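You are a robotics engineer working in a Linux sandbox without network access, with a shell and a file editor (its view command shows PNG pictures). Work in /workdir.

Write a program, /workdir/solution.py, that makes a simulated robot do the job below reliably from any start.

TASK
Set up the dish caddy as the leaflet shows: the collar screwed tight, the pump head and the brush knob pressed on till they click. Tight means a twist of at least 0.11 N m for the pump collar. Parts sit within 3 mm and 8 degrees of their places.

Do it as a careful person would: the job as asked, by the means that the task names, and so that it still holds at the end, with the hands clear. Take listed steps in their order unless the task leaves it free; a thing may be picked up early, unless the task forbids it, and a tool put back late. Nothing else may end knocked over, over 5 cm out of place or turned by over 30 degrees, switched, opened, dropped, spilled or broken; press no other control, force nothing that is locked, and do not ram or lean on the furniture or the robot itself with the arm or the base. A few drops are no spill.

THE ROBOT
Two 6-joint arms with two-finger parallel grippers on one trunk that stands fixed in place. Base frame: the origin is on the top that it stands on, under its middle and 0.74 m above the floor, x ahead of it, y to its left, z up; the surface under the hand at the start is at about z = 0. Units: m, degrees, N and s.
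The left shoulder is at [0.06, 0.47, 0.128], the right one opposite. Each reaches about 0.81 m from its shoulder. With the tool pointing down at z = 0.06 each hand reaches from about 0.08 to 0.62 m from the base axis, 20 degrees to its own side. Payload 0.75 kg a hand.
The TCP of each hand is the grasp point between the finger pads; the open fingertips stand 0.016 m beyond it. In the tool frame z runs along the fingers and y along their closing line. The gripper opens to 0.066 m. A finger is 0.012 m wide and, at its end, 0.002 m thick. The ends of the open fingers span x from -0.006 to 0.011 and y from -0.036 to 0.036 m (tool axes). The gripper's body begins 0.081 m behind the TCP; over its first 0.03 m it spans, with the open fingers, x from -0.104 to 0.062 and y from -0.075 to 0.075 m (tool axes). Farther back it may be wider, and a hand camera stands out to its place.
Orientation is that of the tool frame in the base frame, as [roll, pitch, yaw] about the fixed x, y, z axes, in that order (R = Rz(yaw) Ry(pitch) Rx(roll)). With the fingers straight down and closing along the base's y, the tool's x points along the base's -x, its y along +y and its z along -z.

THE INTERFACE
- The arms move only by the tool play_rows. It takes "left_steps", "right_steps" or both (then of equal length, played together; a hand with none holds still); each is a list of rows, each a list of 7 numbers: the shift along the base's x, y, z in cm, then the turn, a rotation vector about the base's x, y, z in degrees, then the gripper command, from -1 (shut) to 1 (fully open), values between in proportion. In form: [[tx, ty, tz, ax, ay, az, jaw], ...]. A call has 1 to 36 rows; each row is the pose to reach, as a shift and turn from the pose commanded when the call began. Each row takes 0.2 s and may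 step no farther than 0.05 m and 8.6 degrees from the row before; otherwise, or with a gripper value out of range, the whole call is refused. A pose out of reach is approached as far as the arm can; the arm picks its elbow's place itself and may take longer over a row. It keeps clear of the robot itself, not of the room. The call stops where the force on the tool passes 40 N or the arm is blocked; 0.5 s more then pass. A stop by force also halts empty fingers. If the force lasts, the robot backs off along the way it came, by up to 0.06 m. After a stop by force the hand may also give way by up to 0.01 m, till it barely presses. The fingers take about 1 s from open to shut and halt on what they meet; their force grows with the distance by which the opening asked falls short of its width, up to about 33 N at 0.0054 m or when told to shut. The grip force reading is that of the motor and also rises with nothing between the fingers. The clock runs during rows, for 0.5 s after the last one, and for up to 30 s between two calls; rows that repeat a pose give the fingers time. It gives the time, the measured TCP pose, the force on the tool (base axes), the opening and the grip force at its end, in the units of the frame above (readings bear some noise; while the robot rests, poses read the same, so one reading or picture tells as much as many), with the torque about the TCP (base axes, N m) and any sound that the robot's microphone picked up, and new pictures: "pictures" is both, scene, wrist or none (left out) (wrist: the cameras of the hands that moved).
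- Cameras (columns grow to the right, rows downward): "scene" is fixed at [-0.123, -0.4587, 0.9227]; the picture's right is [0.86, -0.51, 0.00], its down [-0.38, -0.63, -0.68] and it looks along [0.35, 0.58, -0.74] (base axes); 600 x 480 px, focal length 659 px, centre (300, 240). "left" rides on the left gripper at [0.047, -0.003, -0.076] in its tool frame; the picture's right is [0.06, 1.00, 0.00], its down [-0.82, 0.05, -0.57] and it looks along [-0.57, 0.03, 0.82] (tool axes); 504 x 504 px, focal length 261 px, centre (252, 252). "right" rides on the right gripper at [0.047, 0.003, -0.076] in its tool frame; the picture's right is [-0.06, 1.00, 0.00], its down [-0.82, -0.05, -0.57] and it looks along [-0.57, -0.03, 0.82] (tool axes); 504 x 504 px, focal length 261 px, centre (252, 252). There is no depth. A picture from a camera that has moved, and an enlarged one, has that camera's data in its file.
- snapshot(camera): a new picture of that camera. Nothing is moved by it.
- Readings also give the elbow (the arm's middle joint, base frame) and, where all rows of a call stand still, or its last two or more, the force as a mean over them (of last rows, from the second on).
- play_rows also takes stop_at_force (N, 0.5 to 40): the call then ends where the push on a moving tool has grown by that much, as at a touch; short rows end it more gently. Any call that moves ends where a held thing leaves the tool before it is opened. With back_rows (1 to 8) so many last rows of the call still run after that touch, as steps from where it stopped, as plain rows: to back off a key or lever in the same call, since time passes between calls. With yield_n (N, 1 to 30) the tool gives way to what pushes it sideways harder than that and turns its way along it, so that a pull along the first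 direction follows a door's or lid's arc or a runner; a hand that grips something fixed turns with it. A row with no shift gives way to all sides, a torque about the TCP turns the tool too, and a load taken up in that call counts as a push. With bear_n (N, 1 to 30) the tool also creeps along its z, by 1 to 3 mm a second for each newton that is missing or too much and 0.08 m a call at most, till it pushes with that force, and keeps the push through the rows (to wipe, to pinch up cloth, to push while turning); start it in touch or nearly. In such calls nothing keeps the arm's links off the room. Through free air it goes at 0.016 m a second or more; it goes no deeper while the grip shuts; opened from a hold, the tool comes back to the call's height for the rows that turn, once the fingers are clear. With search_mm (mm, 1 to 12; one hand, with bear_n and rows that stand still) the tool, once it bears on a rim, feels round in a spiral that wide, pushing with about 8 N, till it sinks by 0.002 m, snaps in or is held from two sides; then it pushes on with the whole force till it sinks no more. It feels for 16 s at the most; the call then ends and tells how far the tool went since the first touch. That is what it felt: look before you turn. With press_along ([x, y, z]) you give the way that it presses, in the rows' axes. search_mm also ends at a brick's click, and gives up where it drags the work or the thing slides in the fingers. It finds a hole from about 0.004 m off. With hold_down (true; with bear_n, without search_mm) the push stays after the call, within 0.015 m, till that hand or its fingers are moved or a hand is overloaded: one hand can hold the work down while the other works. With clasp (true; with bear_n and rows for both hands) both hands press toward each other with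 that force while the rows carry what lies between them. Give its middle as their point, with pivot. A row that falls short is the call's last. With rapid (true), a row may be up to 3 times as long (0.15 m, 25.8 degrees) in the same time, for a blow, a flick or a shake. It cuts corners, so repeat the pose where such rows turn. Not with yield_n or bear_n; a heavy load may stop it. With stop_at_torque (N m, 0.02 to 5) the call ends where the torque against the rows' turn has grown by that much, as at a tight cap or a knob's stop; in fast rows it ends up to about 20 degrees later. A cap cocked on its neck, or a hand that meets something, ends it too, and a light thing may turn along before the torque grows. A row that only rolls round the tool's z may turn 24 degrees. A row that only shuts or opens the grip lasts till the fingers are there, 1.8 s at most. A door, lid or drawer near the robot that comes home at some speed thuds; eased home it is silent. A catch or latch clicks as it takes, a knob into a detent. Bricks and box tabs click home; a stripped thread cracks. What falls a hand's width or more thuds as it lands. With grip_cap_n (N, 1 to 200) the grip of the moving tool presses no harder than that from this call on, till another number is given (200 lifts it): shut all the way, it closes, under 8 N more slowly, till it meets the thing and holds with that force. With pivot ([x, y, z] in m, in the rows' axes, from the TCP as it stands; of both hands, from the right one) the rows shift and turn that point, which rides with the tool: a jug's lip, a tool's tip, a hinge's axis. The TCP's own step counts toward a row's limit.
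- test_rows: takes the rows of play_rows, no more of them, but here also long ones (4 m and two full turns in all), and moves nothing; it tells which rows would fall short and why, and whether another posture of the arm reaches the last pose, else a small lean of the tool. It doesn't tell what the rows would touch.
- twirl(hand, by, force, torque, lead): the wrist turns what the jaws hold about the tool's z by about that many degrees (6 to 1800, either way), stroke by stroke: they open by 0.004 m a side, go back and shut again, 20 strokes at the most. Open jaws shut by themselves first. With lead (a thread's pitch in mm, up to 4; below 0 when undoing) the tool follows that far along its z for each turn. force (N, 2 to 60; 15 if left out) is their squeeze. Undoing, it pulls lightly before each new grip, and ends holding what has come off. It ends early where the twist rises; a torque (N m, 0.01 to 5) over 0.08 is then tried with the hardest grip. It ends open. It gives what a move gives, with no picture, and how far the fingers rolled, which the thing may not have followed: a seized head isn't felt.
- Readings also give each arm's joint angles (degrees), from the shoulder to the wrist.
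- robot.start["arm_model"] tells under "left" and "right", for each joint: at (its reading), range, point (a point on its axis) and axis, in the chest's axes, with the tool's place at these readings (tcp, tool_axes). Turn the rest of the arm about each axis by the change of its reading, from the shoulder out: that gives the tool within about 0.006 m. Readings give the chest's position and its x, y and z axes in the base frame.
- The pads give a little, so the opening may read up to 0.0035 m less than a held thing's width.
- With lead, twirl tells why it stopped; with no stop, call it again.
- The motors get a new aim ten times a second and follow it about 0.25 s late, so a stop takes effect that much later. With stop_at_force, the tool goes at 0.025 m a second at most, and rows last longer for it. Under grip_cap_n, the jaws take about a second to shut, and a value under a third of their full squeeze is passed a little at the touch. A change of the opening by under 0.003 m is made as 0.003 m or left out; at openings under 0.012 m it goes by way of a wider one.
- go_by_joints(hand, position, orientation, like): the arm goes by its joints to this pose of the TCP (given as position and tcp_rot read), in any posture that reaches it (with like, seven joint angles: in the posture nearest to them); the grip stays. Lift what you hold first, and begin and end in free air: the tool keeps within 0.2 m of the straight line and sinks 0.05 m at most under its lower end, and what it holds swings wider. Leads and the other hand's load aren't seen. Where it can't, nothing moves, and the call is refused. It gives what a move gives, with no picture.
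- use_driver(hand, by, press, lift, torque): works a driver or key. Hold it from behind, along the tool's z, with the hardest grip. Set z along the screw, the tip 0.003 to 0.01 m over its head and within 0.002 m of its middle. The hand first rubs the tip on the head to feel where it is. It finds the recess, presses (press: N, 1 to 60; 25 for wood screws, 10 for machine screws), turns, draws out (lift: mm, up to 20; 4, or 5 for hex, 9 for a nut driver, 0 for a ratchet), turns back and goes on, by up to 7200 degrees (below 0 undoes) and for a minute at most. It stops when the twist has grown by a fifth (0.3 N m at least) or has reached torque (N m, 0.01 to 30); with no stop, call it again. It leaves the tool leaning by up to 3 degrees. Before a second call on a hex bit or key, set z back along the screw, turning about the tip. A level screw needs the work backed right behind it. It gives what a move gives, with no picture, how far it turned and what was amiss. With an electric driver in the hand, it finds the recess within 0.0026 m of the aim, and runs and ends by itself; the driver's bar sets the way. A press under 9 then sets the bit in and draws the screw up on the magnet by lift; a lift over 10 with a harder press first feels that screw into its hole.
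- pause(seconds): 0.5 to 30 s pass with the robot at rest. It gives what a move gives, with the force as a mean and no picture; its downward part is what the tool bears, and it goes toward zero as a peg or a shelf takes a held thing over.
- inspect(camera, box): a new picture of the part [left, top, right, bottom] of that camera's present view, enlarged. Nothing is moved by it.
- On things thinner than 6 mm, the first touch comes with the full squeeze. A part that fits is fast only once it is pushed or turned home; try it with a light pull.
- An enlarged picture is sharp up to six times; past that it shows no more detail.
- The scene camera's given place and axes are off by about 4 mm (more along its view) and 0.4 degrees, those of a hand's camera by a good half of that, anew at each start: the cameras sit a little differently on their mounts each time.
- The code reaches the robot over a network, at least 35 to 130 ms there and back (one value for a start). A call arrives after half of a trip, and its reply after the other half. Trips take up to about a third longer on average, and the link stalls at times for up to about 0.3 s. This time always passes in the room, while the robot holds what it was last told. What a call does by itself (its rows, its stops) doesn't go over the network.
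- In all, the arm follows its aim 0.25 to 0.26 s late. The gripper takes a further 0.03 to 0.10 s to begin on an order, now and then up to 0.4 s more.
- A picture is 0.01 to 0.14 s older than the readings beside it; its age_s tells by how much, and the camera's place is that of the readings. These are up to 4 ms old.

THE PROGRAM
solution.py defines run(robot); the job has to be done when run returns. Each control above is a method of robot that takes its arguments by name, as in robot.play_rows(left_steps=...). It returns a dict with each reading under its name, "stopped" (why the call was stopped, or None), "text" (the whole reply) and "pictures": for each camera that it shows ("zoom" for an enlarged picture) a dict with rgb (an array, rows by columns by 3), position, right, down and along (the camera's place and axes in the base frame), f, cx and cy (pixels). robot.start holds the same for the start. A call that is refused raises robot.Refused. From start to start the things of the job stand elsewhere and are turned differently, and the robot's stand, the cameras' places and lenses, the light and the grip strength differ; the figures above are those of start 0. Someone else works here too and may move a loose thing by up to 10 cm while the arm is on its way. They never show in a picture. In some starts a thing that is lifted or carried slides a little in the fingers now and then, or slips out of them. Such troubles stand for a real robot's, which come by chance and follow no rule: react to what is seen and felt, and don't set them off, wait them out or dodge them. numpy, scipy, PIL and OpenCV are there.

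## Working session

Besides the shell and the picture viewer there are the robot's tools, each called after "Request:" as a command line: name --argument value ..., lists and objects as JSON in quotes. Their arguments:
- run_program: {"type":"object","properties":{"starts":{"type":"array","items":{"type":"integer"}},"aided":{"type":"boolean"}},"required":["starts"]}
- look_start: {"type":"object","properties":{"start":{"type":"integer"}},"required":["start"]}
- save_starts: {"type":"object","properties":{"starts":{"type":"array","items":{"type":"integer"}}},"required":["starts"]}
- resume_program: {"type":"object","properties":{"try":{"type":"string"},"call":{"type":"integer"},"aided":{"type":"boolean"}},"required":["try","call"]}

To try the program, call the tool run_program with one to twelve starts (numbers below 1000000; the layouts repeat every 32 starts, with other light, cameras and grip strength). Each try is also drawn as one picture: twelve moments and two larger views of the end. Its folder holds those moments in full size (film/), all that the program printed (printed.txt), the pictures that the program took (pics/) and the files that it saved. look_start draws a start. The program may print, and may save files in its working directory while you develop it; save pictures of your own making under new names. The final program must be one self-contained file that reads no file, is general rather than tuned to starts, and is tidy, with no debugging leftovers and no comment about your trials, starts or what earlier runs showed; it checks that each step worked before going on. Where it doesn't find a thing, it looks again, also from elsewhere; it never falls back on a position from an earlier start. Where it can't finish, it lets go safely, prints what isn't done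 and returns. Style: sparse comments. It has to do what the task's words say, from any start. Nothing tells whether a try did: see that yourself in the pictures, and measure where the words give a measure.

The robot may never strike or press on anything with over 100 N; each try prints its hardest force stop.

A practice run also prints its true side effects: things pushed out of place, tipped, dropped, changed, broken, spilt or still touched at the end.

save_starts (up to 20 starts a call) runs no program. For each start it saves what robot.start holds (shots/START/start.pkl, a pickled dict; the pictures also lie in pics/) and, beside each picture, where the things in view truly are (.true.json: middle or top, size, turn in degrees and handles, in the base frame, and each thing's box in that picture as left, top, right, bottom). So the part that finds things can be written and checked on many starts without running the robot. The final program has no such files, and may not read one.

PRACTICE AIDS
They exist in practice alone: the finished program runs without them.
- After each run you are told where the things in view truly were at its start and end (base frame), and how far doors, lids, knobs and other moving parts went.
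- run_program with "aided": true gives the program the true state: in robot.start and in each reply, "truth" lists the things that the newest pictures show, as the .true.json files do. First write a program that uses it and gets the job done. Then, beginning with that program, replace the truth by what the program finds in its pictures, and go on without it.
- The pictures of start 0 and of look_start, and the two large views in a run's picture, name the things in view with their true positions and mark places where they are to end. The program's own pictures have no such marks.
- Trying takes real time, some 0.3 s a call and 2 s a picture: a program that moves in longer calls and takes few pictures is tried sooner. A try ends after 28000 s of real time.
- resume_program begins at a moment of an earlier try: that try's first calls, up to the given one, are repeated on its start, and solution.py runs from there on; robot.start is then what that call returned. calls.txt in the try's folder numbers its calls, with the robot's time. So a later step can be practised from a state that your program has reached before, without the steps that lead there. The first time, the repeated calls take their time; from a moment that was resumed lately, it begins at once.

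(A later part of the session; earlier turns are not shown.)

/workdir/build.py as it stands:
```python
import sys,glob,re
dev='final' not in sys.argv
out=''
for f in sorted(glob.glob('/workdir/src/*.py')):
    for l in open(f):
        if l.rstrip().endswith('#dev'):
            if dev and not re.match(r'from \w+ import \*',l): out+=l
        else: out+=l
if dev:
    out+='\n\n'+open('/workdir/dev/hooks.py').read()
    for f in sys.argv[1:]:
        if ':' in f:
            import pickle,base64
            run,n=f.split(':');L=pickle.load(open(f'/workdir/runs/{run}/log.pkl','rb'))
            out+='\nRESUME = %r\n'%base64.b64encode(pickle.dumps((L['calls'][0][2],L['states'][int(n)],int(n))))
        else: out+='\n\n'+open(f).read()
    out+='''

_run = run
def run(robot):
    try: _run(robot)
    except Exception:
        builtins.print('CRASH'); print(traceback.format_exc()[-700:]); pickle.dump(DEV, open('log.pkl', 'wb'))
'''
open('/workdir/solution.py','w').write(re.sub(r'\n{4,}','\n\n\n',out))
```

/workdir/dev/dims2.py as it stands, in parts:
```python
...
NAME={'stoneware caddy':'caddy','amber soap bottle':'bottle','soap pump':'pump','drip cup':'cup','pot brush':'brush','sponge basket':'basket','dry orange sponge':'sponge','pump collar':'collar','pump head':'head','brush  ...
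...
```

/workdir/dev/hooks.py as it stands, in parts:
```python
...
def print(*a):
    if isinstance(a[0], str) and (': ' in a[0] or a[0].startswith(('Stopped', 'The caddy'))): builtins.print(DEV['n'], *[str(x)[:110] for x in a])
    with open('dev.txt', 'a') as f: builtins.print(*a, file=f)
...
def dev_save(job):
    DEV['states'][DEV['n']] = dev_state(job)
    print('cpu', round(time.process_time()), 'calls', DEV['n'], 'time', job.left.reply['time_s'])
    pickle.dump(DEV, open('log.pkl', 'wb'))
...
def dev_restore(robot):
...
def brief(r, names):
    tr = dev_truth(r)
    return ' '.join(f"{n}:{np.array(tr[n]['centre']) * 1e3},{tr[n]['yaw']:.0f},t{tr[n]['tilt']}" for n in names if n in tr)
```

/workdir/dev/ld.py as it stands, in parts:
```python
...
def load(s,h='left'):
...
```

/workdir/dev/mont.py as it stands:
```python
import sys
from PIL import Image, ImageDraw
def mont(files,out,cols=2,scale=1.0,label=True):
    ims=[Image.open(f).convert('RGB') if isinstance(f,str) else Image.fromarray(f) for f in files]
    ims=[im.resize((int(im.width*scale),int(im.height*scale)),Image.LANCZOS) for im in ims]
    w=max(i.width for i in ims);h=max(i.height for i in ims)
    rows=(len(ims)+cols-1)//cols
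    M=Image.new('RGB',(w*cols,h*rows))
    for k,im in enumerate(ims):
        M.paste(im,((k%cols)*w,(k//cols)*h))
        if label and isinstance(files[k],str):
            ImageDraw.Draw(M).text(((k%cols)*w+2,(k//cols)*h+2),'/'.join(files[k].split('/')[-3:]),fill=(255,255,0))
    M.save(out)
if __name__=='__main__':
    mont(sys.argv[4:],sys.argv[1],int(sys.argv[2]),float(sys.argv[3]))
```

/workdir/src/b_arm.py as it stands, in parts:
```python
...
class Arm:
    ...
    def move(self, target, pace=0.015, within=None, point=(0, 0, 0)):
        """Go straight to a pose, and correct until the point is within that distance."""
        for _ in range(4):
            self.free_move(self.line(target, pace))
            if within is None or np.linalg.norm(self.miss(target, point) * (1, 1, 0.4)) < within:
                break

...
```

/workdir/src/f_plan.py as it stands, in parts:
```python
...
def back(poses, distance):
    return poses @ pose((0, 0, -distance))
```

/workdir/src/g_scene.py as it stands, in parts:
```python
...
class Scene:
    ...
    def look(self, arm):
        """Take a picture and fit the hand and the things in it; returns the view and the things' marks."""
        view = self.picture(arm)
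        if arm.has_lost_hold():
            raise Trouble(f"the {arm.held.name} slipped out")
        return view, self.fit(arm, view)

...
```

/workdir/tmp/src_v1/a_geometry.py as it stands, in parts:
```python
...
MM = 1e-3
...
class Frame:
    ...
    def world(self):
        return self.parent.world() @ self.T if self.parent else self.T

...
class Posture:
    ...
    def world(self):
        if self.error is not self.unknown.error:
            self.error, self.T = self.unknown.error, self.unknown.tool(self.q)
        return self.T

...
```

View /workdir/tmp/m2.png

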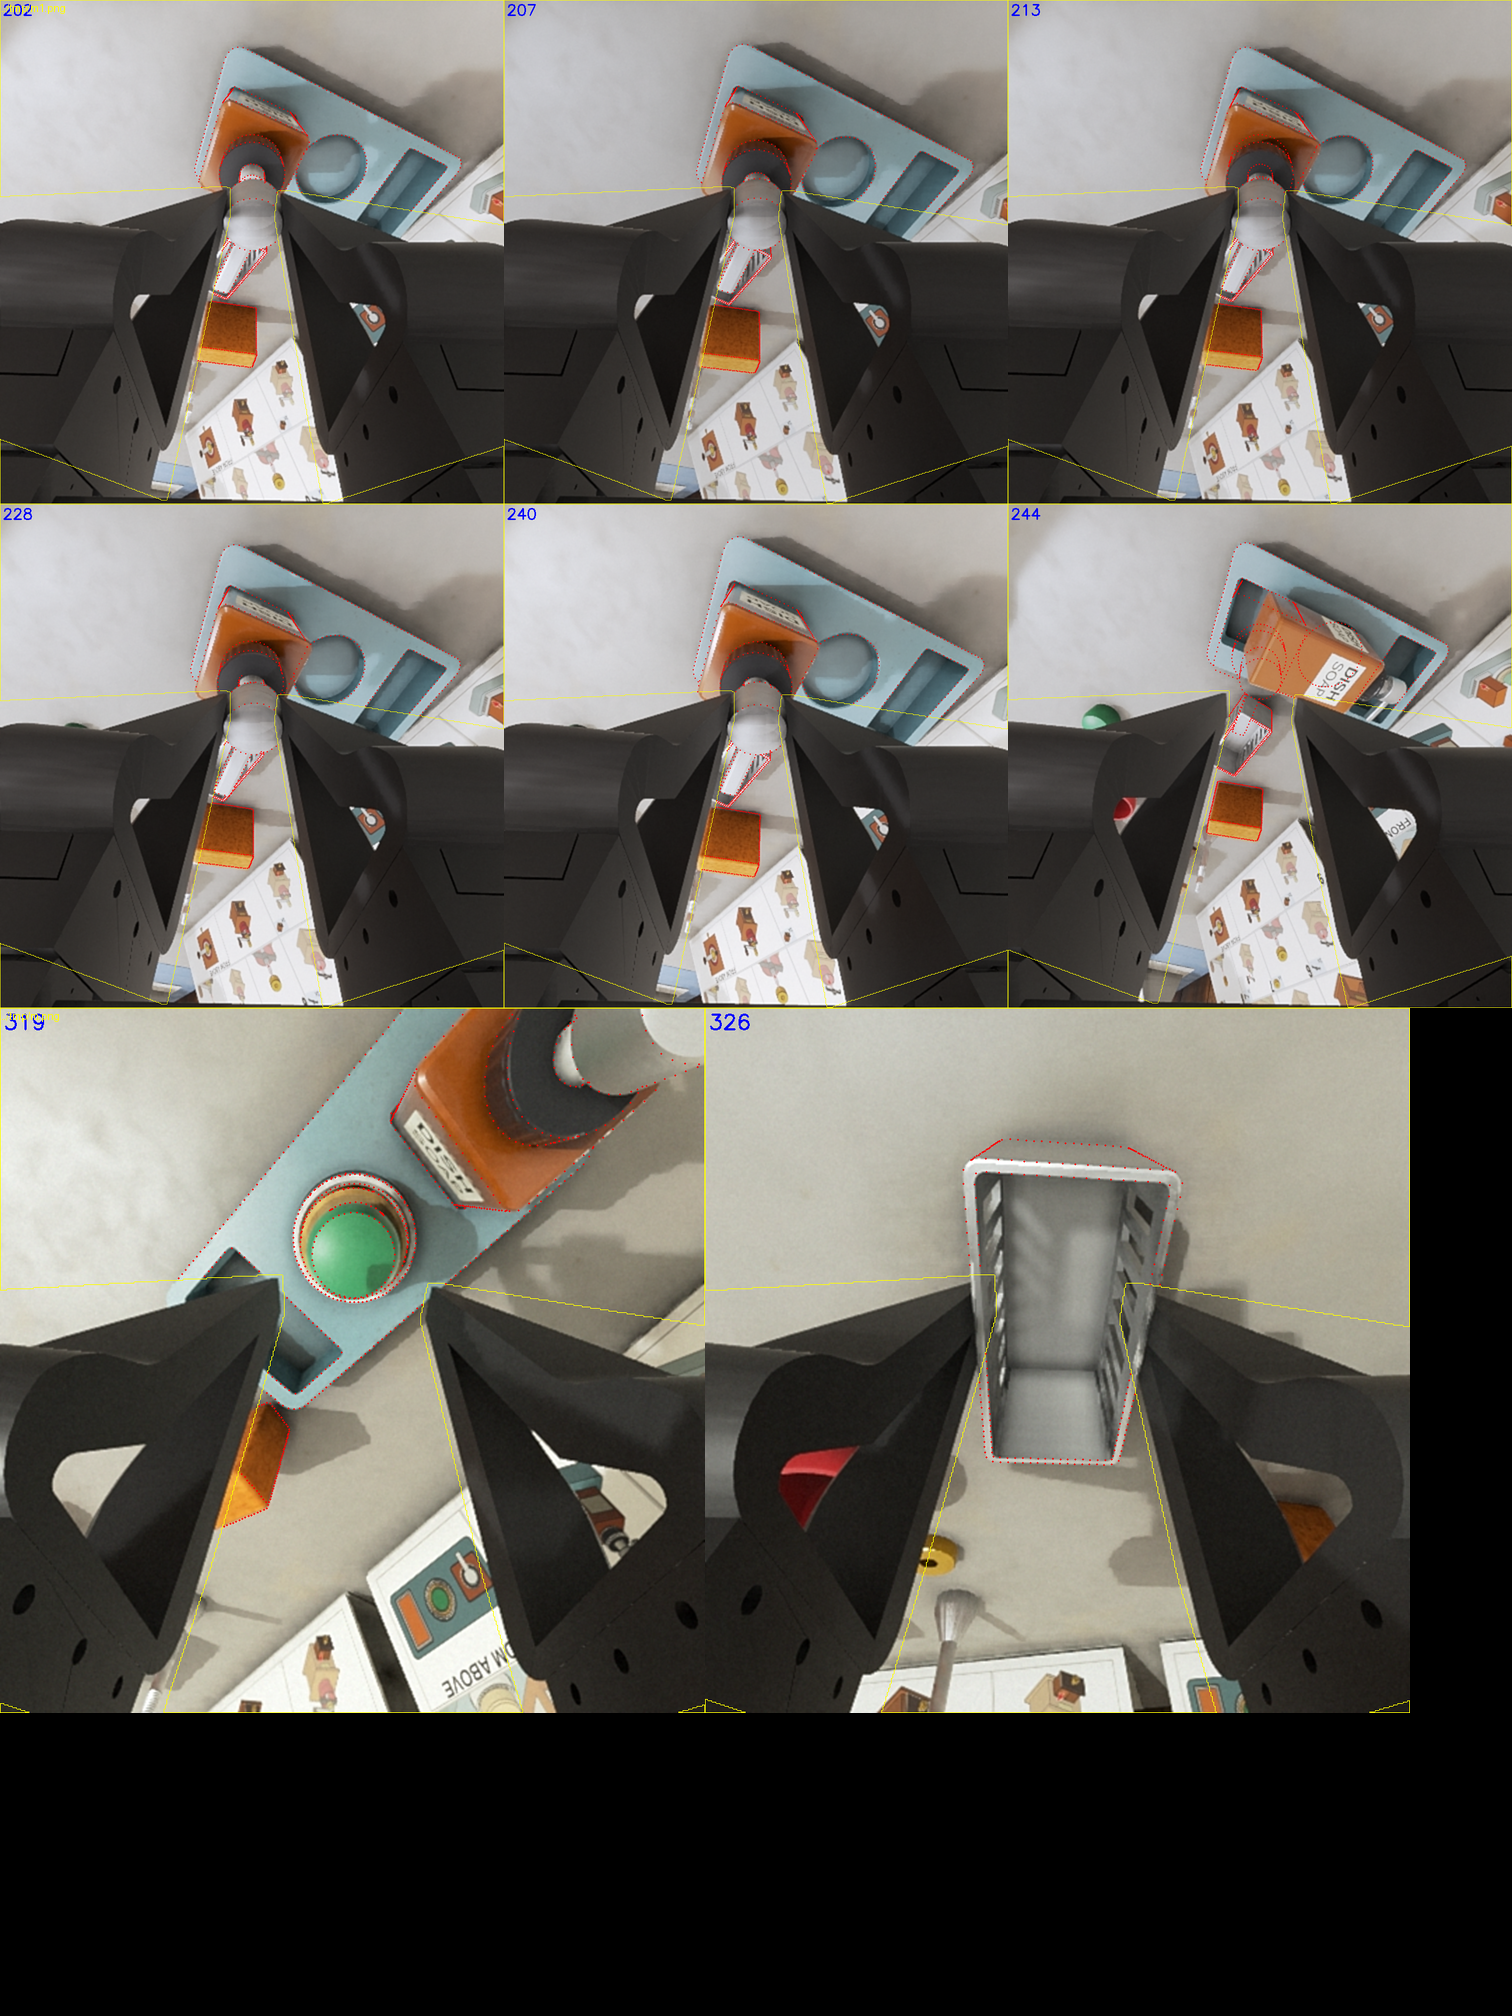

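```bash
cd /workdir/dev && cat > rd.py <<'EOF'
import sys,pickle,numpy as np
np.set_printoptions(precision=1,suppress=True,linewidth=200)
from dims2 import NAME
L=pickle.load(open(f'/workdir/runs/{sys.argv[1]}/log.pkl','rb'));off=L['n']-(len(L['calls'])-1);names=sys.argv[4:]
for n in range(int(sys.argv[2]),int(sys.argv[3])+1):
    name,kw,r=L['calls'][n-off];s='left' if 'left_steps' in kw else 'right';rows=kw[s+'_steps']
    tr=' '.join(f"{NAME[t['name']]}{(np.array(t['centre'])*1e3).astype(int)}y{t['yaw']:.0f}t{t['tilt']}" for t in r.get('truth',[]) if NAME.get(t['name']) in names) if 'pictures' in kw else ''
    print(n,s[0],len(rows),np.array(rows[-1])*[10,10,10,1,1,1,33]+[0,0,0,0,0,0,33],kw.get('grip_cap_n',''),'->',np.array(r[s+'_position'])*1e3,np.array(r[s+'_force']),r[s+'_gripper_width'],r.get('heard',''),tr)
EOF
python3 rd.py 015_start108 202 213 head bottle| sed -E 's/  +/ /g'; python3 rd.py 015_start108 236 244 head bottle| sed -E 's/  +/ /g';  python3 rd.py 015_start128 320 327 basket| sed -E 's/  +/ /g'
```

```text
202 l 1 [0. 0. 0. 0. 0. 0. 0.] -> [279.4 131.5 161.2] [-2.1 3.8 -6.7] 0.0207 bottle[277 132 58]y98t0 head[279 119 152]y7t1
203 l 4 [ -1.1 1.2 -19.2 1.7 0.8 0. 0. ] -> [278.7 131.1 156.1] [ 2.1 -1.5 7.5] 0.0207 
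204 l 3 [ 1.3 0.9 -3. -0.1 0.2 0.3 0. ] -> [278.7 131.3 154.3] [ 1.2 -0.7 9.7] 0.0207 
205 l 4 [-0.1 0. -3. -0. 0. -0.3 0. ] -> [278.7 131.4 152.3] [ 1.7 -3.2 12.5] 0.0207 
206 l 4 [ 0. 0.1 -3. 0. -0. -0. 0. ] -> [278.9 131.1 151.9] [ 0.2 -1.9 14.7] 0.0207 
207 l 1 [0. 0. 0. 0. 0. 0. 0.] -> [279.1 130.8 151.7] [ 0.2 -1.2 14.6] 0.0207 bottle[277 131 58]y98t1 head[279 118 143]y7t2
208 l 4 [ 0.2 -2.3 34.7 -2.5 -1.8 0.2 0. ] -> [279.8 129.2 162.1] [-0.5 2. -7.7] 0.0207 
209 l 3 [ 0.5 -2.2 -16.2 3.1 1. 0.2 0. ] -> [279.6 128.1 159.8] [-6.8 11.2 -5.3] 0.0207 
210 l 3 [-0.7 5. 10.9 -1. -0.7 0.3 0. ] -> [279.7 129.1 160. ] [ 4.2 -7.8 -0.6] 0.0207 
211 l 3 [ 0.2 -0.1 -0.8 -0.2 0. -0.3 0. ] -> [279.6 129.2 160.1] [ 4.9 -10.6 -0.1] 0.0207 
212 l 3 [ 0.1 0.1 0.2 -0. -0. -0. 0. ] -> [279.7 129.4 160.2] [ 4.4 -7.4 -2.5] 0.0207 
213 l 1 [0. 0. 0. 0. 0. 0. 0.] -> [279.7 129.4 160.3] [ 4.7 -7. -2.3] 0.0207 bottle[277 131 66]y98t1 head[279 117 151]y8t1
236 l 1 [0. 0. 0. 0. 0. 0. 0.] -> [287.6 128.6 160.6] [-5.2 8. -3. ] 0.0207 bottle[280 131 67]y98t4 head[287 116 151]y8t2
237 l 4 [-0.3 4.8 -1.2 -1.3 0.6 -0.2 0. ] -> [288.4 129.3 156.9] [ 6.6 -11.3 5.7] 0.0207 
238 l 4 [ -1. -1.5 -14.2 1.4 0.7 -0.4 0. ] -> [287. 128.5 153.6] [ 2.5 -5.3 14.3] 0.0207 
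239 l 4 [ 1.6 1.4 -6. 0. -0. 0.5 0. ] -> [286.7 129. 148.5] [ 0.5 -4.7 12.1] 0.0204 snap 
240 l 1 [0. 0. 0. 0. 0. 0. 0.] -> [286.7 129.1 148.4] [ 0.6 -3.2 13.4] 0.0204 bottle[279 131 60]y98t4 head[287 117 139]y9t3
241 l 2 [-1.9 -1.9 11.9 -1.8 -0.9 -0.2 0. ] -> [286.6 129.1 148.4] [-3.6 4.9 -3.5] 0.0204 
242 l 2 [ 0. 0. 0. 0. 0. 0. 28.] 200 -> [286.7 128.9 148.6] [-3.6 4.7 -4. ] 0.0274 
243 l 7 [ 0.9 3.4 54. -1. -0.7 0.4 28. ] -> [288.2 131. 194.4] [ 0.3 0.2 -7.6] 0.0274 
244 l 1 [ 0. 0. 0. 0. 0. 0. 28.] -> [288.2 131. 194.8] [ 1. 0.5 -7.6] 0.0274 bottle[328 138 63]y95t104 head[407 136 42]y152t104
320 l 23 [-147. -220.4 -58.6 -5. -7.6 40.2 62. ] -> [204.4 -64.3 88. ] [ 0.9 -5.4 4.2] 0.0619 
321 l 1 [ 0. 0. 0. 0. 0. 0. 62.] -> [204.4 -64.2 87.7] [ 1.7 -3.2 4.9] 0.0619 basket[204 -63 23]y-106t0
322 l 4 [ 3.3 0.1 -16.4 -0.4 0.6 0.2 62. ] -> [205.2 -63.9 73.3] [ 0.6 -2.5 4.6] 0.0619 
323 l 5 [ -0.2 -0.4 -25. -0.1 0.1 0.3 62. ] -> [205.2 -64.8 48.5] [ 1.4 -3.4 5.1] 0.0619 
324 l 2 [0. 0. 0. 0. 0. 0. 0.] 15 -> [204.5 -63.6 39.6] [-1.1 3.8 0. ] 0.0372 
325 l 2 [0. 0. 0. 0. 0. 0. 0.] -> [204.6 -63.7 39.6] [-0.7 4.1 0. ] 0.0372 
326 l 1 [0. 0. 0. 0. 0. 0. 0.] -> [204.6 -63.7 39.6] [-1.3 2.3 -0.1] 0.0372 basket[204 -62 23]y-106t0
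327 l 4 [-0.2 -3. 30.2 -1.9 -0.6 -0.1 0. ] -> [204.8 -63.7 52.4] [ 6.5 -21.9 -0.6] 0.0372 
```

```bash
cd /workdir && cat > dev/x.py <<'EOF'
def run(robot):
    job = dev_restore(robot); arm = job.left
    for k in range(6):
        job.look(arm); print(brief(arm.reply, ['head', 'bottle']), arm.hand.world()[:3, 3] / MM)
        arm.move(back(arm.hand.world(), .008))
    dev_save(job)
EOF
python3 build.py 015_start108:242 dev/x.py; cat > dev/jump.py <<'EOF'
import sys,pickle,numpy as np,glob
for f in sorted(glob.glob('/workdir/runs/01[1-9]*/log.pkl')):
    L=pickle.load(open(f,'rb'));C=L['calls'];o=[];N=0
    for n in range(2,len(C)):
        kw=C[n][1]
        if 'left_steps' in kw and np.abs(np.array(kw['left_steps'])[:,:6]).max()<1e-3:
            N+=1;d=np.linalg.norm(np.subtract(C[n][2]['left_position'],C[n-1][2]['left_position']))*1e3
            if d>1.5:o.append((n,round(d,1),'pic' if 'pictures' in kw else 'grip',round(C[n][2]['time_s']-C[n-1][2]['time_s'],1)))
    print(f[14:-8],N,o)
EOF
python3 dev/jump.py | sed 's/np.float64//g'
```

```text
011_start2 83 [(88, (1.6), 'grip', 2.1), (147, (1.5), 'grip', 2.2), (236, (1.8), 'pic', 0.8)]
012_start2 23 [(96, (3.0), 'grip', 1.2)]
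013_start100 85 [(28, (1.5), 'grip', 1.3), (91, (2.4), 'grip', 1.8), (183, (1.8), 'grip', 1.9), (268, (2.1), 'grip', 1.4)]
013_start108 62 [(146, (2.1), 'grip', 1.7)]
013_start128 64 [(3, (1.5), 'pic', 1.5), (30, (2.0), 'grip', 1.7), (91, (2.0), 'grip', 1.8)]
014_start100 25 []
015_start100 114 [(89, (2.1), 'grip', 1.8), (175, (1.8), 'grip', 1.1), (185, (1.7), 'grip', 1.4), (243, (2.2), 'grip', 2.0), (332, (4.4), 'grip', 3.0)]
015_start108 87 [(91, (2.3), 'grip', 1.8), (137, (1.7), 'grip', 1.2), (182, (1.5), 'grip', 1.2), (191, (1.6), 'grip', 1.4), (267, (2.7), 'grip', 1.6), (276, (2.4), 'grip', 1.5)]
015_start128 210 [(228, (1.5), 'grip', 1.7), (324, (9.0), 'grip', 2.6), (329, (1.5), 'pic', 0.8), (511, (1.8), 'grip', 2.4), (539, (4.2), 'grip', 2.8), (550, (4.0), 'grip', 2.8), (670, (4.7), 'grip', 1.0), (671, (4.1), 'grip', 1.5), (684, (1.6), 'grip', 1.2), (726, (1.8), 'pic', 1.7)]
```

Request:
resume_program --try "015_start108" --call 242 --aided true

```text
start 108: the program ran to its end; ended at 447 s after 12 calls; force stops 0; side effects: none; picture: runs/016_start108/film.png
truly, at the start (base frame, m): stoneware caddy middle [0.339, 0.142, 0.017], turned 8.0 degrees; amber soap bottle middle [0.374, 0.302, 0.052], turned 114.0 degrees; soap pump middle [0.235, 0.376, 0.068], turned -100.0 degrees; drip cup middle [0.38, 0.411, 0.013], turned 60.0 degrees; pot brush middle [0.139, 0.194, 0.023], turned -112.0 degrees; sponge basket middle [0.316, 0.021, 0.023], turned 177.0 degrees; dry orange sponge middle [0.365, -0.078, 0.036], turned 108.0 degrees; pump collar middle [0.289, 0.25, 0.008], turned 105.0 degrees; pump head middle [0.139, 0.327, 0.009], turned -95.0 degrees; brush knob middle [0.172, -0.052, 0.014], turned 145.0 degrees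; burr ring middle [0.355, -0.415, 0.012], turned -90.0 degrees; shaft bridge middle [0.275, -0.42, 0.008], turned -90.0 degrees; mill case middle [0.315, -0.29, 0.037], turned -90.0 degrees; mill crank middle [0.205, -0.427, 0.019], turned -90.0 degrees; coffee mill leaflet middle [0.564, -0.29, 0.133], turned -90.0 degrees; wooden pump holder middle [0.235, 0.376, 0.023], turned -100.0 degrees
truly, at the end (base frame, m): stoneware caddy middle [0.34, 0.141, 0.017], turned 8.0 degrees; amber soap bottle middle [0.334, 0.145, 0.062], turned 88.0 degrees; soap pump middle [0.355, 0.146, 0.058], turned -81.0 degrees; drip cup middle [0.38, 0.411, 0.013], turned 60.0 degrees; pot brush middle [0.139, 0.194, 0.023], turned -112.0 degrees; sponge basket middle [0.316, 0.021, 0.023], turned 177.0 degrees; dry orange sponge middle [0.365, -0.078, 0.036], turned 108.0 degrees; pump collar middle [0.382, 0.147, 0.052], turned 88.0 degrees; pump head middle [0.412, 0.136, 0.042], turned 125.0 degrees; brush knob middle [0.172, -0.052, 0.014], turned 145.0 degrees; dish caddy leaflet middle [0.564, 0.16, 0.133], turned -90.0 degrees; burr ring middle [0.355, -0.415, 0.012], turned -90.0 degrees; shaft bridge middle [0.275, -0.42, 0.008], turned -90.0 degrees; wooden pump holder middle [0.236, 0.374, 0.023], turned -100.0 degrees; mill crank middle [0.205, -0.427, 0.019], turned -90.0 degrees; mill case middle [0.315, -0.29, 0.037], turned -90.0 degrees
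```

```bash
cd /workdir && grep -v look runs/016_start108/dev.txt; python3 dev/mont.py tmp/m.png 3 0.8 $(ls runs/016_start108/pics/*left.png | tail -6)
```

```text
head:[284. 115. 140.],9,t3 bottle:[278. 130.  60.],98,t4 [285.1 124.3 148.7]
head:[284. 115. 148.],9,t3 bottle:[278. 130.  69.],98,t3 [285.9 124.3 157.7]
head:[285. 116. 157.],9,t3 bottle:[279. 130.  77.],98,t4 [286.8 125.3 166.4]
head:[290. 121. 162.],13,t6 bottle:[277. 131.  83.],102,t7 [287.  125.5 174.7]
head:[290. 121. 162.],12,t6 bottle:[277. 131.  83.],102,t7 [287.  125.5 183.2]
head:[412. 136.  42.],125,t101 bottle:[334. 145.  62.],88,t102 [288.1 124.2 194.4]
cpu 1 calls 254 time 447.3
```

View /workdir/tmp/m.png

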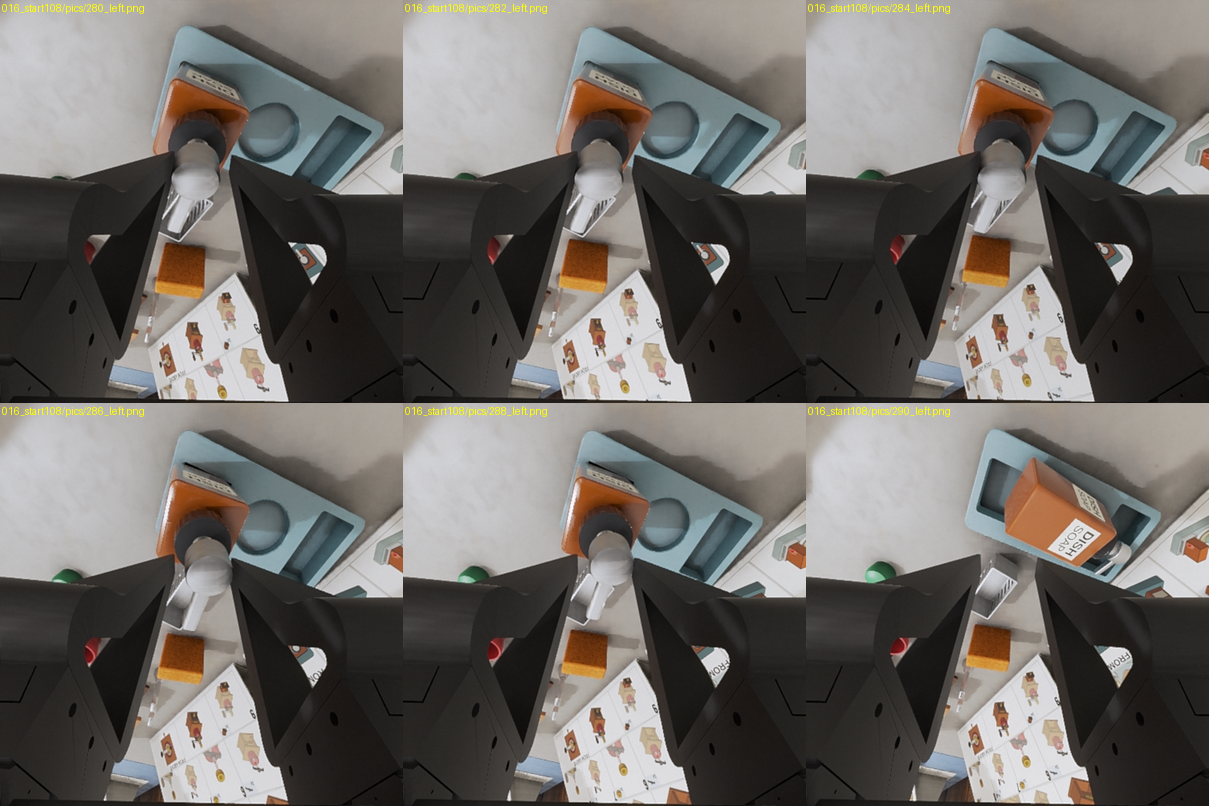

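```bash
cd /workdir && wc -l src/*.py && cat src/a_geometry.py src/b_arm.py
```

```text
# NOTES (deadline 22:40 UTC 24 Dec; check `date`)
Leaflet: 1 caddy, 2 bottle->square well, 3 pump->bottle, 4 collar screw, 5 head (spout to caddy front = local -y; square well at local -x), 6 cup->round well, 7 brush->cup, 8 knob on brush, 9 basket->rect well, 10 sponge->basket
shots/0..31 saved (save_starts counted as SHOWN: no new layout left -> must say so in closing words; use fresh start numbers). dev/mont.py OUT cols scale files.. = montage. no matplotlib.
  219 src/a_geometry.py
  176 src/b_arm.py
  200 src/c_vision.py
   84 src/d_parts.py
   92 src/e_detect.py
  150 src/f_plan.py
  260 src/g_scene.py
  456 src/h_job.py
 1637 total
"""Sets up the dish caddy.

Every part is an outline model fitted to the hand camera's pictures. The caddy
serves as the gauge for the hand's true pose, and the joints are steered with
their friction allowed for.
"""
import itertools

import cv2
import numpy as np
from scipy import ndimage
from scipy.spatial.transform import Rotation

MM = 1e-3
DEG = np.pi / 180


# ---------------------------------------------------------------- geometry

def pose(position=(0, 0, 0), rotation=None, yaw=0.0):
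    T = np.eye(4)
    T[:3, 3] = position
    if rotation is None:
        T[:2, :2] = [[np.cos(yaw), -np.sin(yaw)], [np.sin(yaw), np.cos(yaw)]]
    else:
        T[:3, :3] = rotation
    return T


def turn(rotvec):
    return cv2.Rodrigues(np.array(rotvec, float))[0]


def rotvec_of(R):
    return Rotation.from_matrix(R).as_rotvec()


def inv(T):
    return pose(-T[:3, :3].T @ T[:3, 3], T[:3, :3].T)


def apply(T, points):
    return points @ T[:3, :3].T + T[:3, 3]


def twist(v):
    return pose(v[:3], turn(v[3:]))


def untwist(T):
    return np.r_[T[:3, 3], rotvec_of(T[:3, :3])]


def shifted(T, by):
    return pose(T[:3, 3] + by, T[:3, :3])


def yaw_of(T):
    return np.arctan2(T[1, 0], T[0, 0])


def tilt_of(T):
    return np.arccos(np.clip(T[2, 2], -1, 1))


def wrap(angle, period=2 * np.pi):
    return (angle + period / 2) % period - period / 2


def unit(v):
    return v / (np.linalg.norm(v, axis=-1, keepdims=True) + 1e-12)


def spread(xy, z, tilt, yaw):
    """Standard deviations of a pose, given in mm and degrees."""
    return np.array([xy * MM, xy * MM, z * MM, tilt * DEG, tilt * DEG, yaw * DEG])


class Frame:
    """A pose in a parent frame; a fit may correct it."""

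    def __init__(self, T, parent=None):
        self.T, self.parent, self.unknown = T, parent, self

    def chain(self):
        return [self] + (self.parent.chain() if self.parent else [])

    def world(self):
        return self.parent.world() @ self.T if self.parent else self.T

    def attach(self, parent):
        self.T = inv(parent.world()) @ self.world() if parent else self.world()
        self.parent = parent

    def sensitivity(self):
        return np.eye(6)

    def deviation(self, mean):
        return untwist(inv(mean) @ self.T)

    def correct(self, step):
        self.T = self.T @ twist(step)


class Posture:
    """Where an arm's calibration puts its tool at these joint readings."""

    def __init__(self, arm, q):
        self.unknown, self.q, self.error, self.T = arm, q, None, None

    def chain(self):
        return [self]

    def world(self):
        if self.error is not self.unknown.error:
            self.error, self.T = self.unknown.error, self.unknown.tool(self.q)
        return self.T

    def sensitivity(self):
        return self.unknown.sensitivity(self.q)


def ring(z, radius, hx=None, hy=None, edge=1.0):
    """A circle or rounded rectangle, in mm; edge is how well it shows in a picture."""
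    return z * MM, radius * MM, (hx or radius) * MM, (hy or radius) * MM, edge


class Loft:
    """A solid, or a hole, swept through level rings."""

    CORNERS = ((1, 1), (-1, 1), (-1, -1), (1, -1))

    def __init__(self, *rings, at=(0, 0), hole=False, sides=1.0):
        self.rings, self.at, self.hole, self.sides = np.array(rings), np.array(at) * MM, hole, sides
        self.round = np.allclose(self.rings[:, 1], self.rings[:, 2])

    def distance(self, points):
        z, heights = points[..., 2], self.rings[:, 0]
        r, hx, hy = (np.interp(z, heights, self.rings[:, k]) for k in (1, 2, 3))
        x = np.abs(points[..., 0] - self.at[0]) - hx + r
        y = np.abs(points[..., 1] - self.at[1]) - hy + r
        side = np.hypot(np.maximum(x, 0), np.maximum(y, 0)) + np.minimum(np.maximum(x, y), 0) - r
        end = np.maximum(heights[0] - z, z - heights[-1])
        return np.hypot(np.maximum(side, 0), np.maximum(end, 0)) + np.minimum(np.maximum(side, end), 0)

    def rim(self, index, step):
        z, r, hx, hy, edge = self.rings[index]
        angles, centres = [], []
        arc = max(int(np.pi / 2 * r / step), 7 if self.round else 1)
        for k, corner in enumerate(self.CORNERS):
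            a = np.array([hx - r, hy - r]) * corner
            b = np.array([hx - r, hy - r]) * self.CORNERS[(k + 1) % 4]
            n = int(np.linalg.norm(b - a) / step)
            angles += [(k + (i + 0.5) / arc) * np.pi / 2 for i in range(arc)] + [(k + 1) * np.pi / 2] * n
            centres += [a] * arc + [a + (b - a) * (i + 0.5) / n for i in range(n)]
        c, s, one = np.cos(angles), np.sin(angles), np.ones(len(angles))
        return np.c_[self.at + centres + r * np.c_[c, s], z * one, -s, c, 0 * one, edge * one]

    def limbs(self, eye, step):
        """The outline of the side as seen from eye."""
        found = []
        for low, high in zip(self.rings, self.rings[1:]):
            n = int((high[0] - low[0]) / step)
            if n == 0 or self.hole or not self.sides:
                continue
            slope = (low[1] - high[1]) / (high[0] - low[0])
            for corner in [(0, 0)] if self.round else self.CORNERS:
                a, b = (self.at + (r[2:4] - r[1]) * corner for r in (low, high))
                to_eye = eye[:2] - a
                cos = (low[1] - slope * (eye[2] - low[0])) / (np.hypot(*to_eye) + 1e-9)
                for sign in (1, -1) if abs(cos) < 1 else ():
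                    angle = np.arctan2(to_eye[1], to_eye[0]) + sign * np.arccos(cos)
                    out = np.array([np.cos(angle), np.sin(angle)])
                    if np.all(out * corner >= 0):
                        found.append(segment(np.r_[a + low[1] * out, low[0]],
                                             np.r_[b + high[1] * out, high[0]], n, self.sides))
        return found


def segment(a, b, n, weight=1.0):
    """Edge samples, each a row of point, direction and weight."""
    t = (np.arange(n)[:, None] + 0.5) / n
    return np.c_[a + (b - a) * t, np.tile(np.r_[unit(b - a), weight], (n, 1))]


class Shape:
    RAY = np.r_[np.arange(1, 40, 1.3), np.arange(40, 130, 3)] * MM

    def __init__(self, *lofts, step=2.0):
        self.lofts, self.step = lofts, step * MM
        self.solids = [loft for loft in lofts if not loft.hole]
        self.rims = np.vstack([loft.rim(i, self.step) for loft in lofts
                               for i in np.flatnonzero(loft.rings[:, 4])])
        self.skin = np.vstack([loft.rim(i, 3 * self.step)[:, :3] for loft in self.solids
                               for i in range(len(loft.rings))])
        self.height = self.skin[:, 2].max()
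        self.radius = np.hypot(*self.skin[:, :2].T).max()

    def distance(self, points):
        return np.min([loft.distance(points) for loft in self.solids], axis=0)

    def hides(self, points, eye):
        """Which of the points this shape covers as seen from eye."""
        middle = np.array([0, 0, self.height / 2])
        size = np.hypot(self.radius, self.height / 2)
        ray = unit(eye - points)
        along = np.sum((middle - points) * ray, axis=1)
        near = np.linalg.norm(points + ray * np.maximum(along, 0)[:, None] - middle, axis=1) < size
        begin = np.maximum(along[near] - size, 0)
        probe = points[near, None] + ray[near, None] * (begin[:, None] + self.RAY)[..., None]
        inside = np.zeros(probe.shape[:2], bool)
        for loft in self.lofts:
            d = loft.distance(probe)
            inside = inside & (d > 0.15 * MM) if loft.hole else inside | (d < -0.15 * MM)
        near[near] = inside.any(axis=1)
        return near

    def edges(self, eye):
        return np.vstack([self.rims] + [limb for loft in self.lofts for limb in loft.limbs(eye, self.step)])
from a_geometry import *  #dev


# --------------------------------------------------------------------- arm

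OPEN = 0.066
DOWN = pose(rotation=np.diag([-1.0, 1, -1]))


class Trouble(Exception):
    """A step went wrong in a way that a fresh attempt may mend."""


class Arm:
    """An arm's kinematics, their calibration, and moves that allow for joint friction."""

    AXES = np.eye(3)[[2, 1, 1, 2, 1, 2]]
    LINKS = np.array([[0, 0, 0], [0.06, 0, 0.3], [0, 0, 0.3], [0, 0, 0], [0, 0, 0], [0, 0, 0.2]])
    LOW = np.array([-170, -95, 22, -80, 12, -168]) * DEG
    HIGH = np.array([170, 67, 170, 80, 122, 168]) * DEG
    FRICTION = np.array([0.16, 1.0, 0.42, 0.12, 0.19, 0.17]) * DEG
    BREAKAWAY = np.array([0.06, 0.1, 0.13, 0.1, 0.08, 0.08]) * DEG
    ERROR_SPREAD = np.r_[np.full(6, 2 * DEG), spread(3, 3, 0.2, 0.2), spread(0.5, 0.7, 0.3, 0.3)]

    def __init__(self, robot, side):
        self.robot, self.side = robot, side
        self.shoulder = np.add(robot.start["arm_model"][side]["point"][1], robot.start["chest position"])
        self.error = np.zeros(18)
        self.sag = np.zeros(6)
        self.opening = OPEN
        self.held = self.mount = self.hold = None
        self.clicked = False
        self.hand = Frame(np.eye(4))
        self.read(robot.start)
        self.aim = self.q

    def links(self, q):
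        frames = [pose(self.shoulder)]
        for axis, link, angle in zip(self.AXES, self.LINKS, q):
            R = turn(axis * angle)
            frames.append(frames[-1] @ pose(R @ link, R))
        return frames

    def nominal_joints(self, T):
        """Joint angles for one pose or an array of poses; NaN beyond the arm's length."""
        upper, bend = np.hypot(*self.LINKS[1, ::2]), np.arctan2(*self.LINKS[1, ::2])
        fore = self.LINKS[2, 2]
        x, y, z = np.moveaxis(T[..., :3, 3] - self.LINKS[5, 2] * T[..., :3, 2] - self.shoulder, -1, 0)
        cos = (x * x + y * y + z * z - upper ** 2 - fore ** 2) / (2 * upper * fore)
        elbow = np.arccos(np.where(np.abs(cos) < 1, cos, np.nan))
        waist = np.arctan2(y, x)
        lift = np.arctan2(np.hypot(x, y), z) - np.arctan2(fore * np.sin(elbow), upper + fore * cos)
        angles = np.nan_to_num(np.stack([waist, lift + elbow], axis=-1))
        M = np.swapaxes(Rotation.from_euler("ZY", angles).as_matrix(), -1, -2) @ T[..., :3, :3]
        return np.stack([waist, lift - bend, elbow + bend, np.arctan2(M[..., 1, 2], M[..., 0, 2]),
                         np.arccos(np.clip(M[..., 2, 2], -1, 1)),
                         np.arctan2(M[..., 2, 1], -M[..., 2, 0])], axis=-1)

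    def tool(self, q):
        return twist(self.error[6:12]) @ self.links(q + self.error[:6])[-1] @ twist(self.error[12:])

    def joints(self, T):
        T = inv(twist(self.error[6:12])) @ T @ inv(twist(self.error[12:]))
        return self.nominal_joints(T) - self.error[:6]

    def allows(self, q):
        return np.all((q > self.LOW) & (q < self.HIGH), axis=-1)

    def sensitivity(self, q):
        """How each calibration error moves the tool, in the tool's frame."""
        frames = self.links(q + self.error[:6])
        back = inv(frames[-1])
        hinges = [(back @ frame, axis) for frame, axis in zip(frames, self.AXES)]
        hinges += [(back, axis) for axis in np.eye(3)]
        turns = np.array([np.r_[np.cross(T[:3, 3], T[:3, :3] @ a), T[:3, :3] @ a] for T, a in hinges]).T
        return np.c_[turns[:, :6], np.r_[back[:3, :3], np.zeros((3, 3))], turns[:, 6:], np.eye(6)]

    def deviation(self, mean):
        return self.error - mean

    def correct(self, step):
        self.error = self.error + step

    def read(self, reply):
        self.reply = reply
        rotation = Rotation.from_euler("xyz", reply[self.side + "_tcp_rot"], degrees=True).as_matrix()
        self.q = self.nominal_joints(pose(reply[self.side + "_position"], rotation))
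        self.width = reply[self.side + "_gripper_width"]
        self.push, self.twist = reply[self.side + "_force"][2], reply[self.side + "_torque"][2]
        self.clicked |= any(sound in str(reply.get("heard")) for sound in ("snap", "click"))
        self.hand = Frame(self.hand.T, Posture(self, self.q))
        if self.held:
            self.held.parent = self.hand

    def play(self, aims, **options):
        """Send these joint aims as rows."""
        for first in range(0, len(aims), 36):
            start, rows = self.links(self.aim)[-1], []
            for aim in aims[first:first + 36]:
                T = self.links(aim)[-1]
                rows.append([*(T[:3, 3] - start[:3, 3]) * 100, *rotvec_of(T[:3, :3] @ start[:3, :3].T) / DEG,
                             2 * self.opening / OPEN - 1])
            try:
                self.read(self.robot.play_rows(**{self.side + "_steps": np.round(rows, 4).tolist()}, **options))
            except self.robot.Refused as refusal:
                raise Trouble(str(refusal)) from None
            self.aim = aim
            if self.reply["stopped"]:
                self.aim = self.q
                raise Trouble(self.reply["stopped"])

    def follow(self, path, **options):
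        """Lead each joint along the path by as much as its friction holds it back."""
        behind, aims = self.q, []
        for q in path:
            behind = np.clip(behind, q - self.BREAKAWAY, q + self.BREAKAWAY)
            aims.append(q + self.sag + self.FRICTION * (q - behind) / self.BREAKAWAY)
        self.play(self.spaced(aims + aims[-1:]), **options)

    def spaced(self, aims):
        rows, last = [], self.aim
        for aim in aims:
            n = int(self.length(last, aim) / 0.04) + 1
            rows += [last + (aim - last) * (k + 1) / n for k in range(n)]
            last = aim
        return rows

    def length(self, a, b):
        step = untwist(inv(self.links(a)[-1]) @ self.links(b)[-1])
        return max(np.linalg.norm(step[:3]), 0.3 * np.linalg.norm(step[3:]), 0.3 * np.abs(a - b).max())

    def travel(self, *stations, pace=0.025):
        """Go through free air along straight lines in joint space."""
        corners = np.array([self.q, *stations])
        ends = np.cumsum([0] + [self.length(a, b) + 1e-9 for a, b in zip(corners, corners[1:])])
        along = eased(int(ends[-1] / pace + np.sqrt(ends[-1] / pace) * 2) + 1) * ends[-1]
        self.free_move([np.array([np.interp(s, ends, joint) for joint in corners.T]) for s in along])

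    def free_move(self, path):
        far = self.length(self.q, path[-1]) > 0.06
        self.follow(path)
        self.sag = np.clip(self.sag + (path[-1] - self.q) * (0.7 if far else 0.3), -3 * DEG, 3 * DEG)

    def line(self, target, pace):
        start = self.hand.world()
        shift, rotation = target[:3, 3] - start[:3, 3], rotvec_of(target[:3, :3] @ start[:3, :3].T)
        size = max(np.linalg.norm(shift), 0.3 * np.linalg.norm(rotation))
        poses = [pose(start[:3, 3] + shift * t, turn(rotation * t) @ start[:3, :3])
                 for t in eased(int(1.5 * size / pace) + 2)]
        path = self.joints(np.array(poses) @ inv(self.hand.T))
        if not np.all((path > self.LOW - 2 * DEG) & (path < self.HIGH + 2 * DEG)):
            raise Trouble("out of reach")
        return list(path)

    def miss(self, target, point=(0, 0, 0)):
        """How far a point of the tool is from where the target pose would have it."""
        point = np.array(point, float)
        return apply(self.hand.world(), point) - apply(target, point)

    def move(self, target, pace=0.015, within=None, point=(0, 0, 0)):
        """Go straight to a pose, and correct until the point is within that distance."""
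        for _ in range(4):
            self.free_move(self.line(target, pace))
            if within is None or np.linalg.norm(self.miss(target, point) * (1, 1, 0.4)) < within:
                break

    def grip(self, opening, **options):
        self.opening = min(opening, OPEN)
        self.play([self.aim] * 2, **options)

    def has_lost_hold(self):
        return self.held is not None and self.width < self.hold - 0.005


def eased(n):
    return (1 - np.cos(np.arange(1, n + 1) / n * np.pi)) / 2
```

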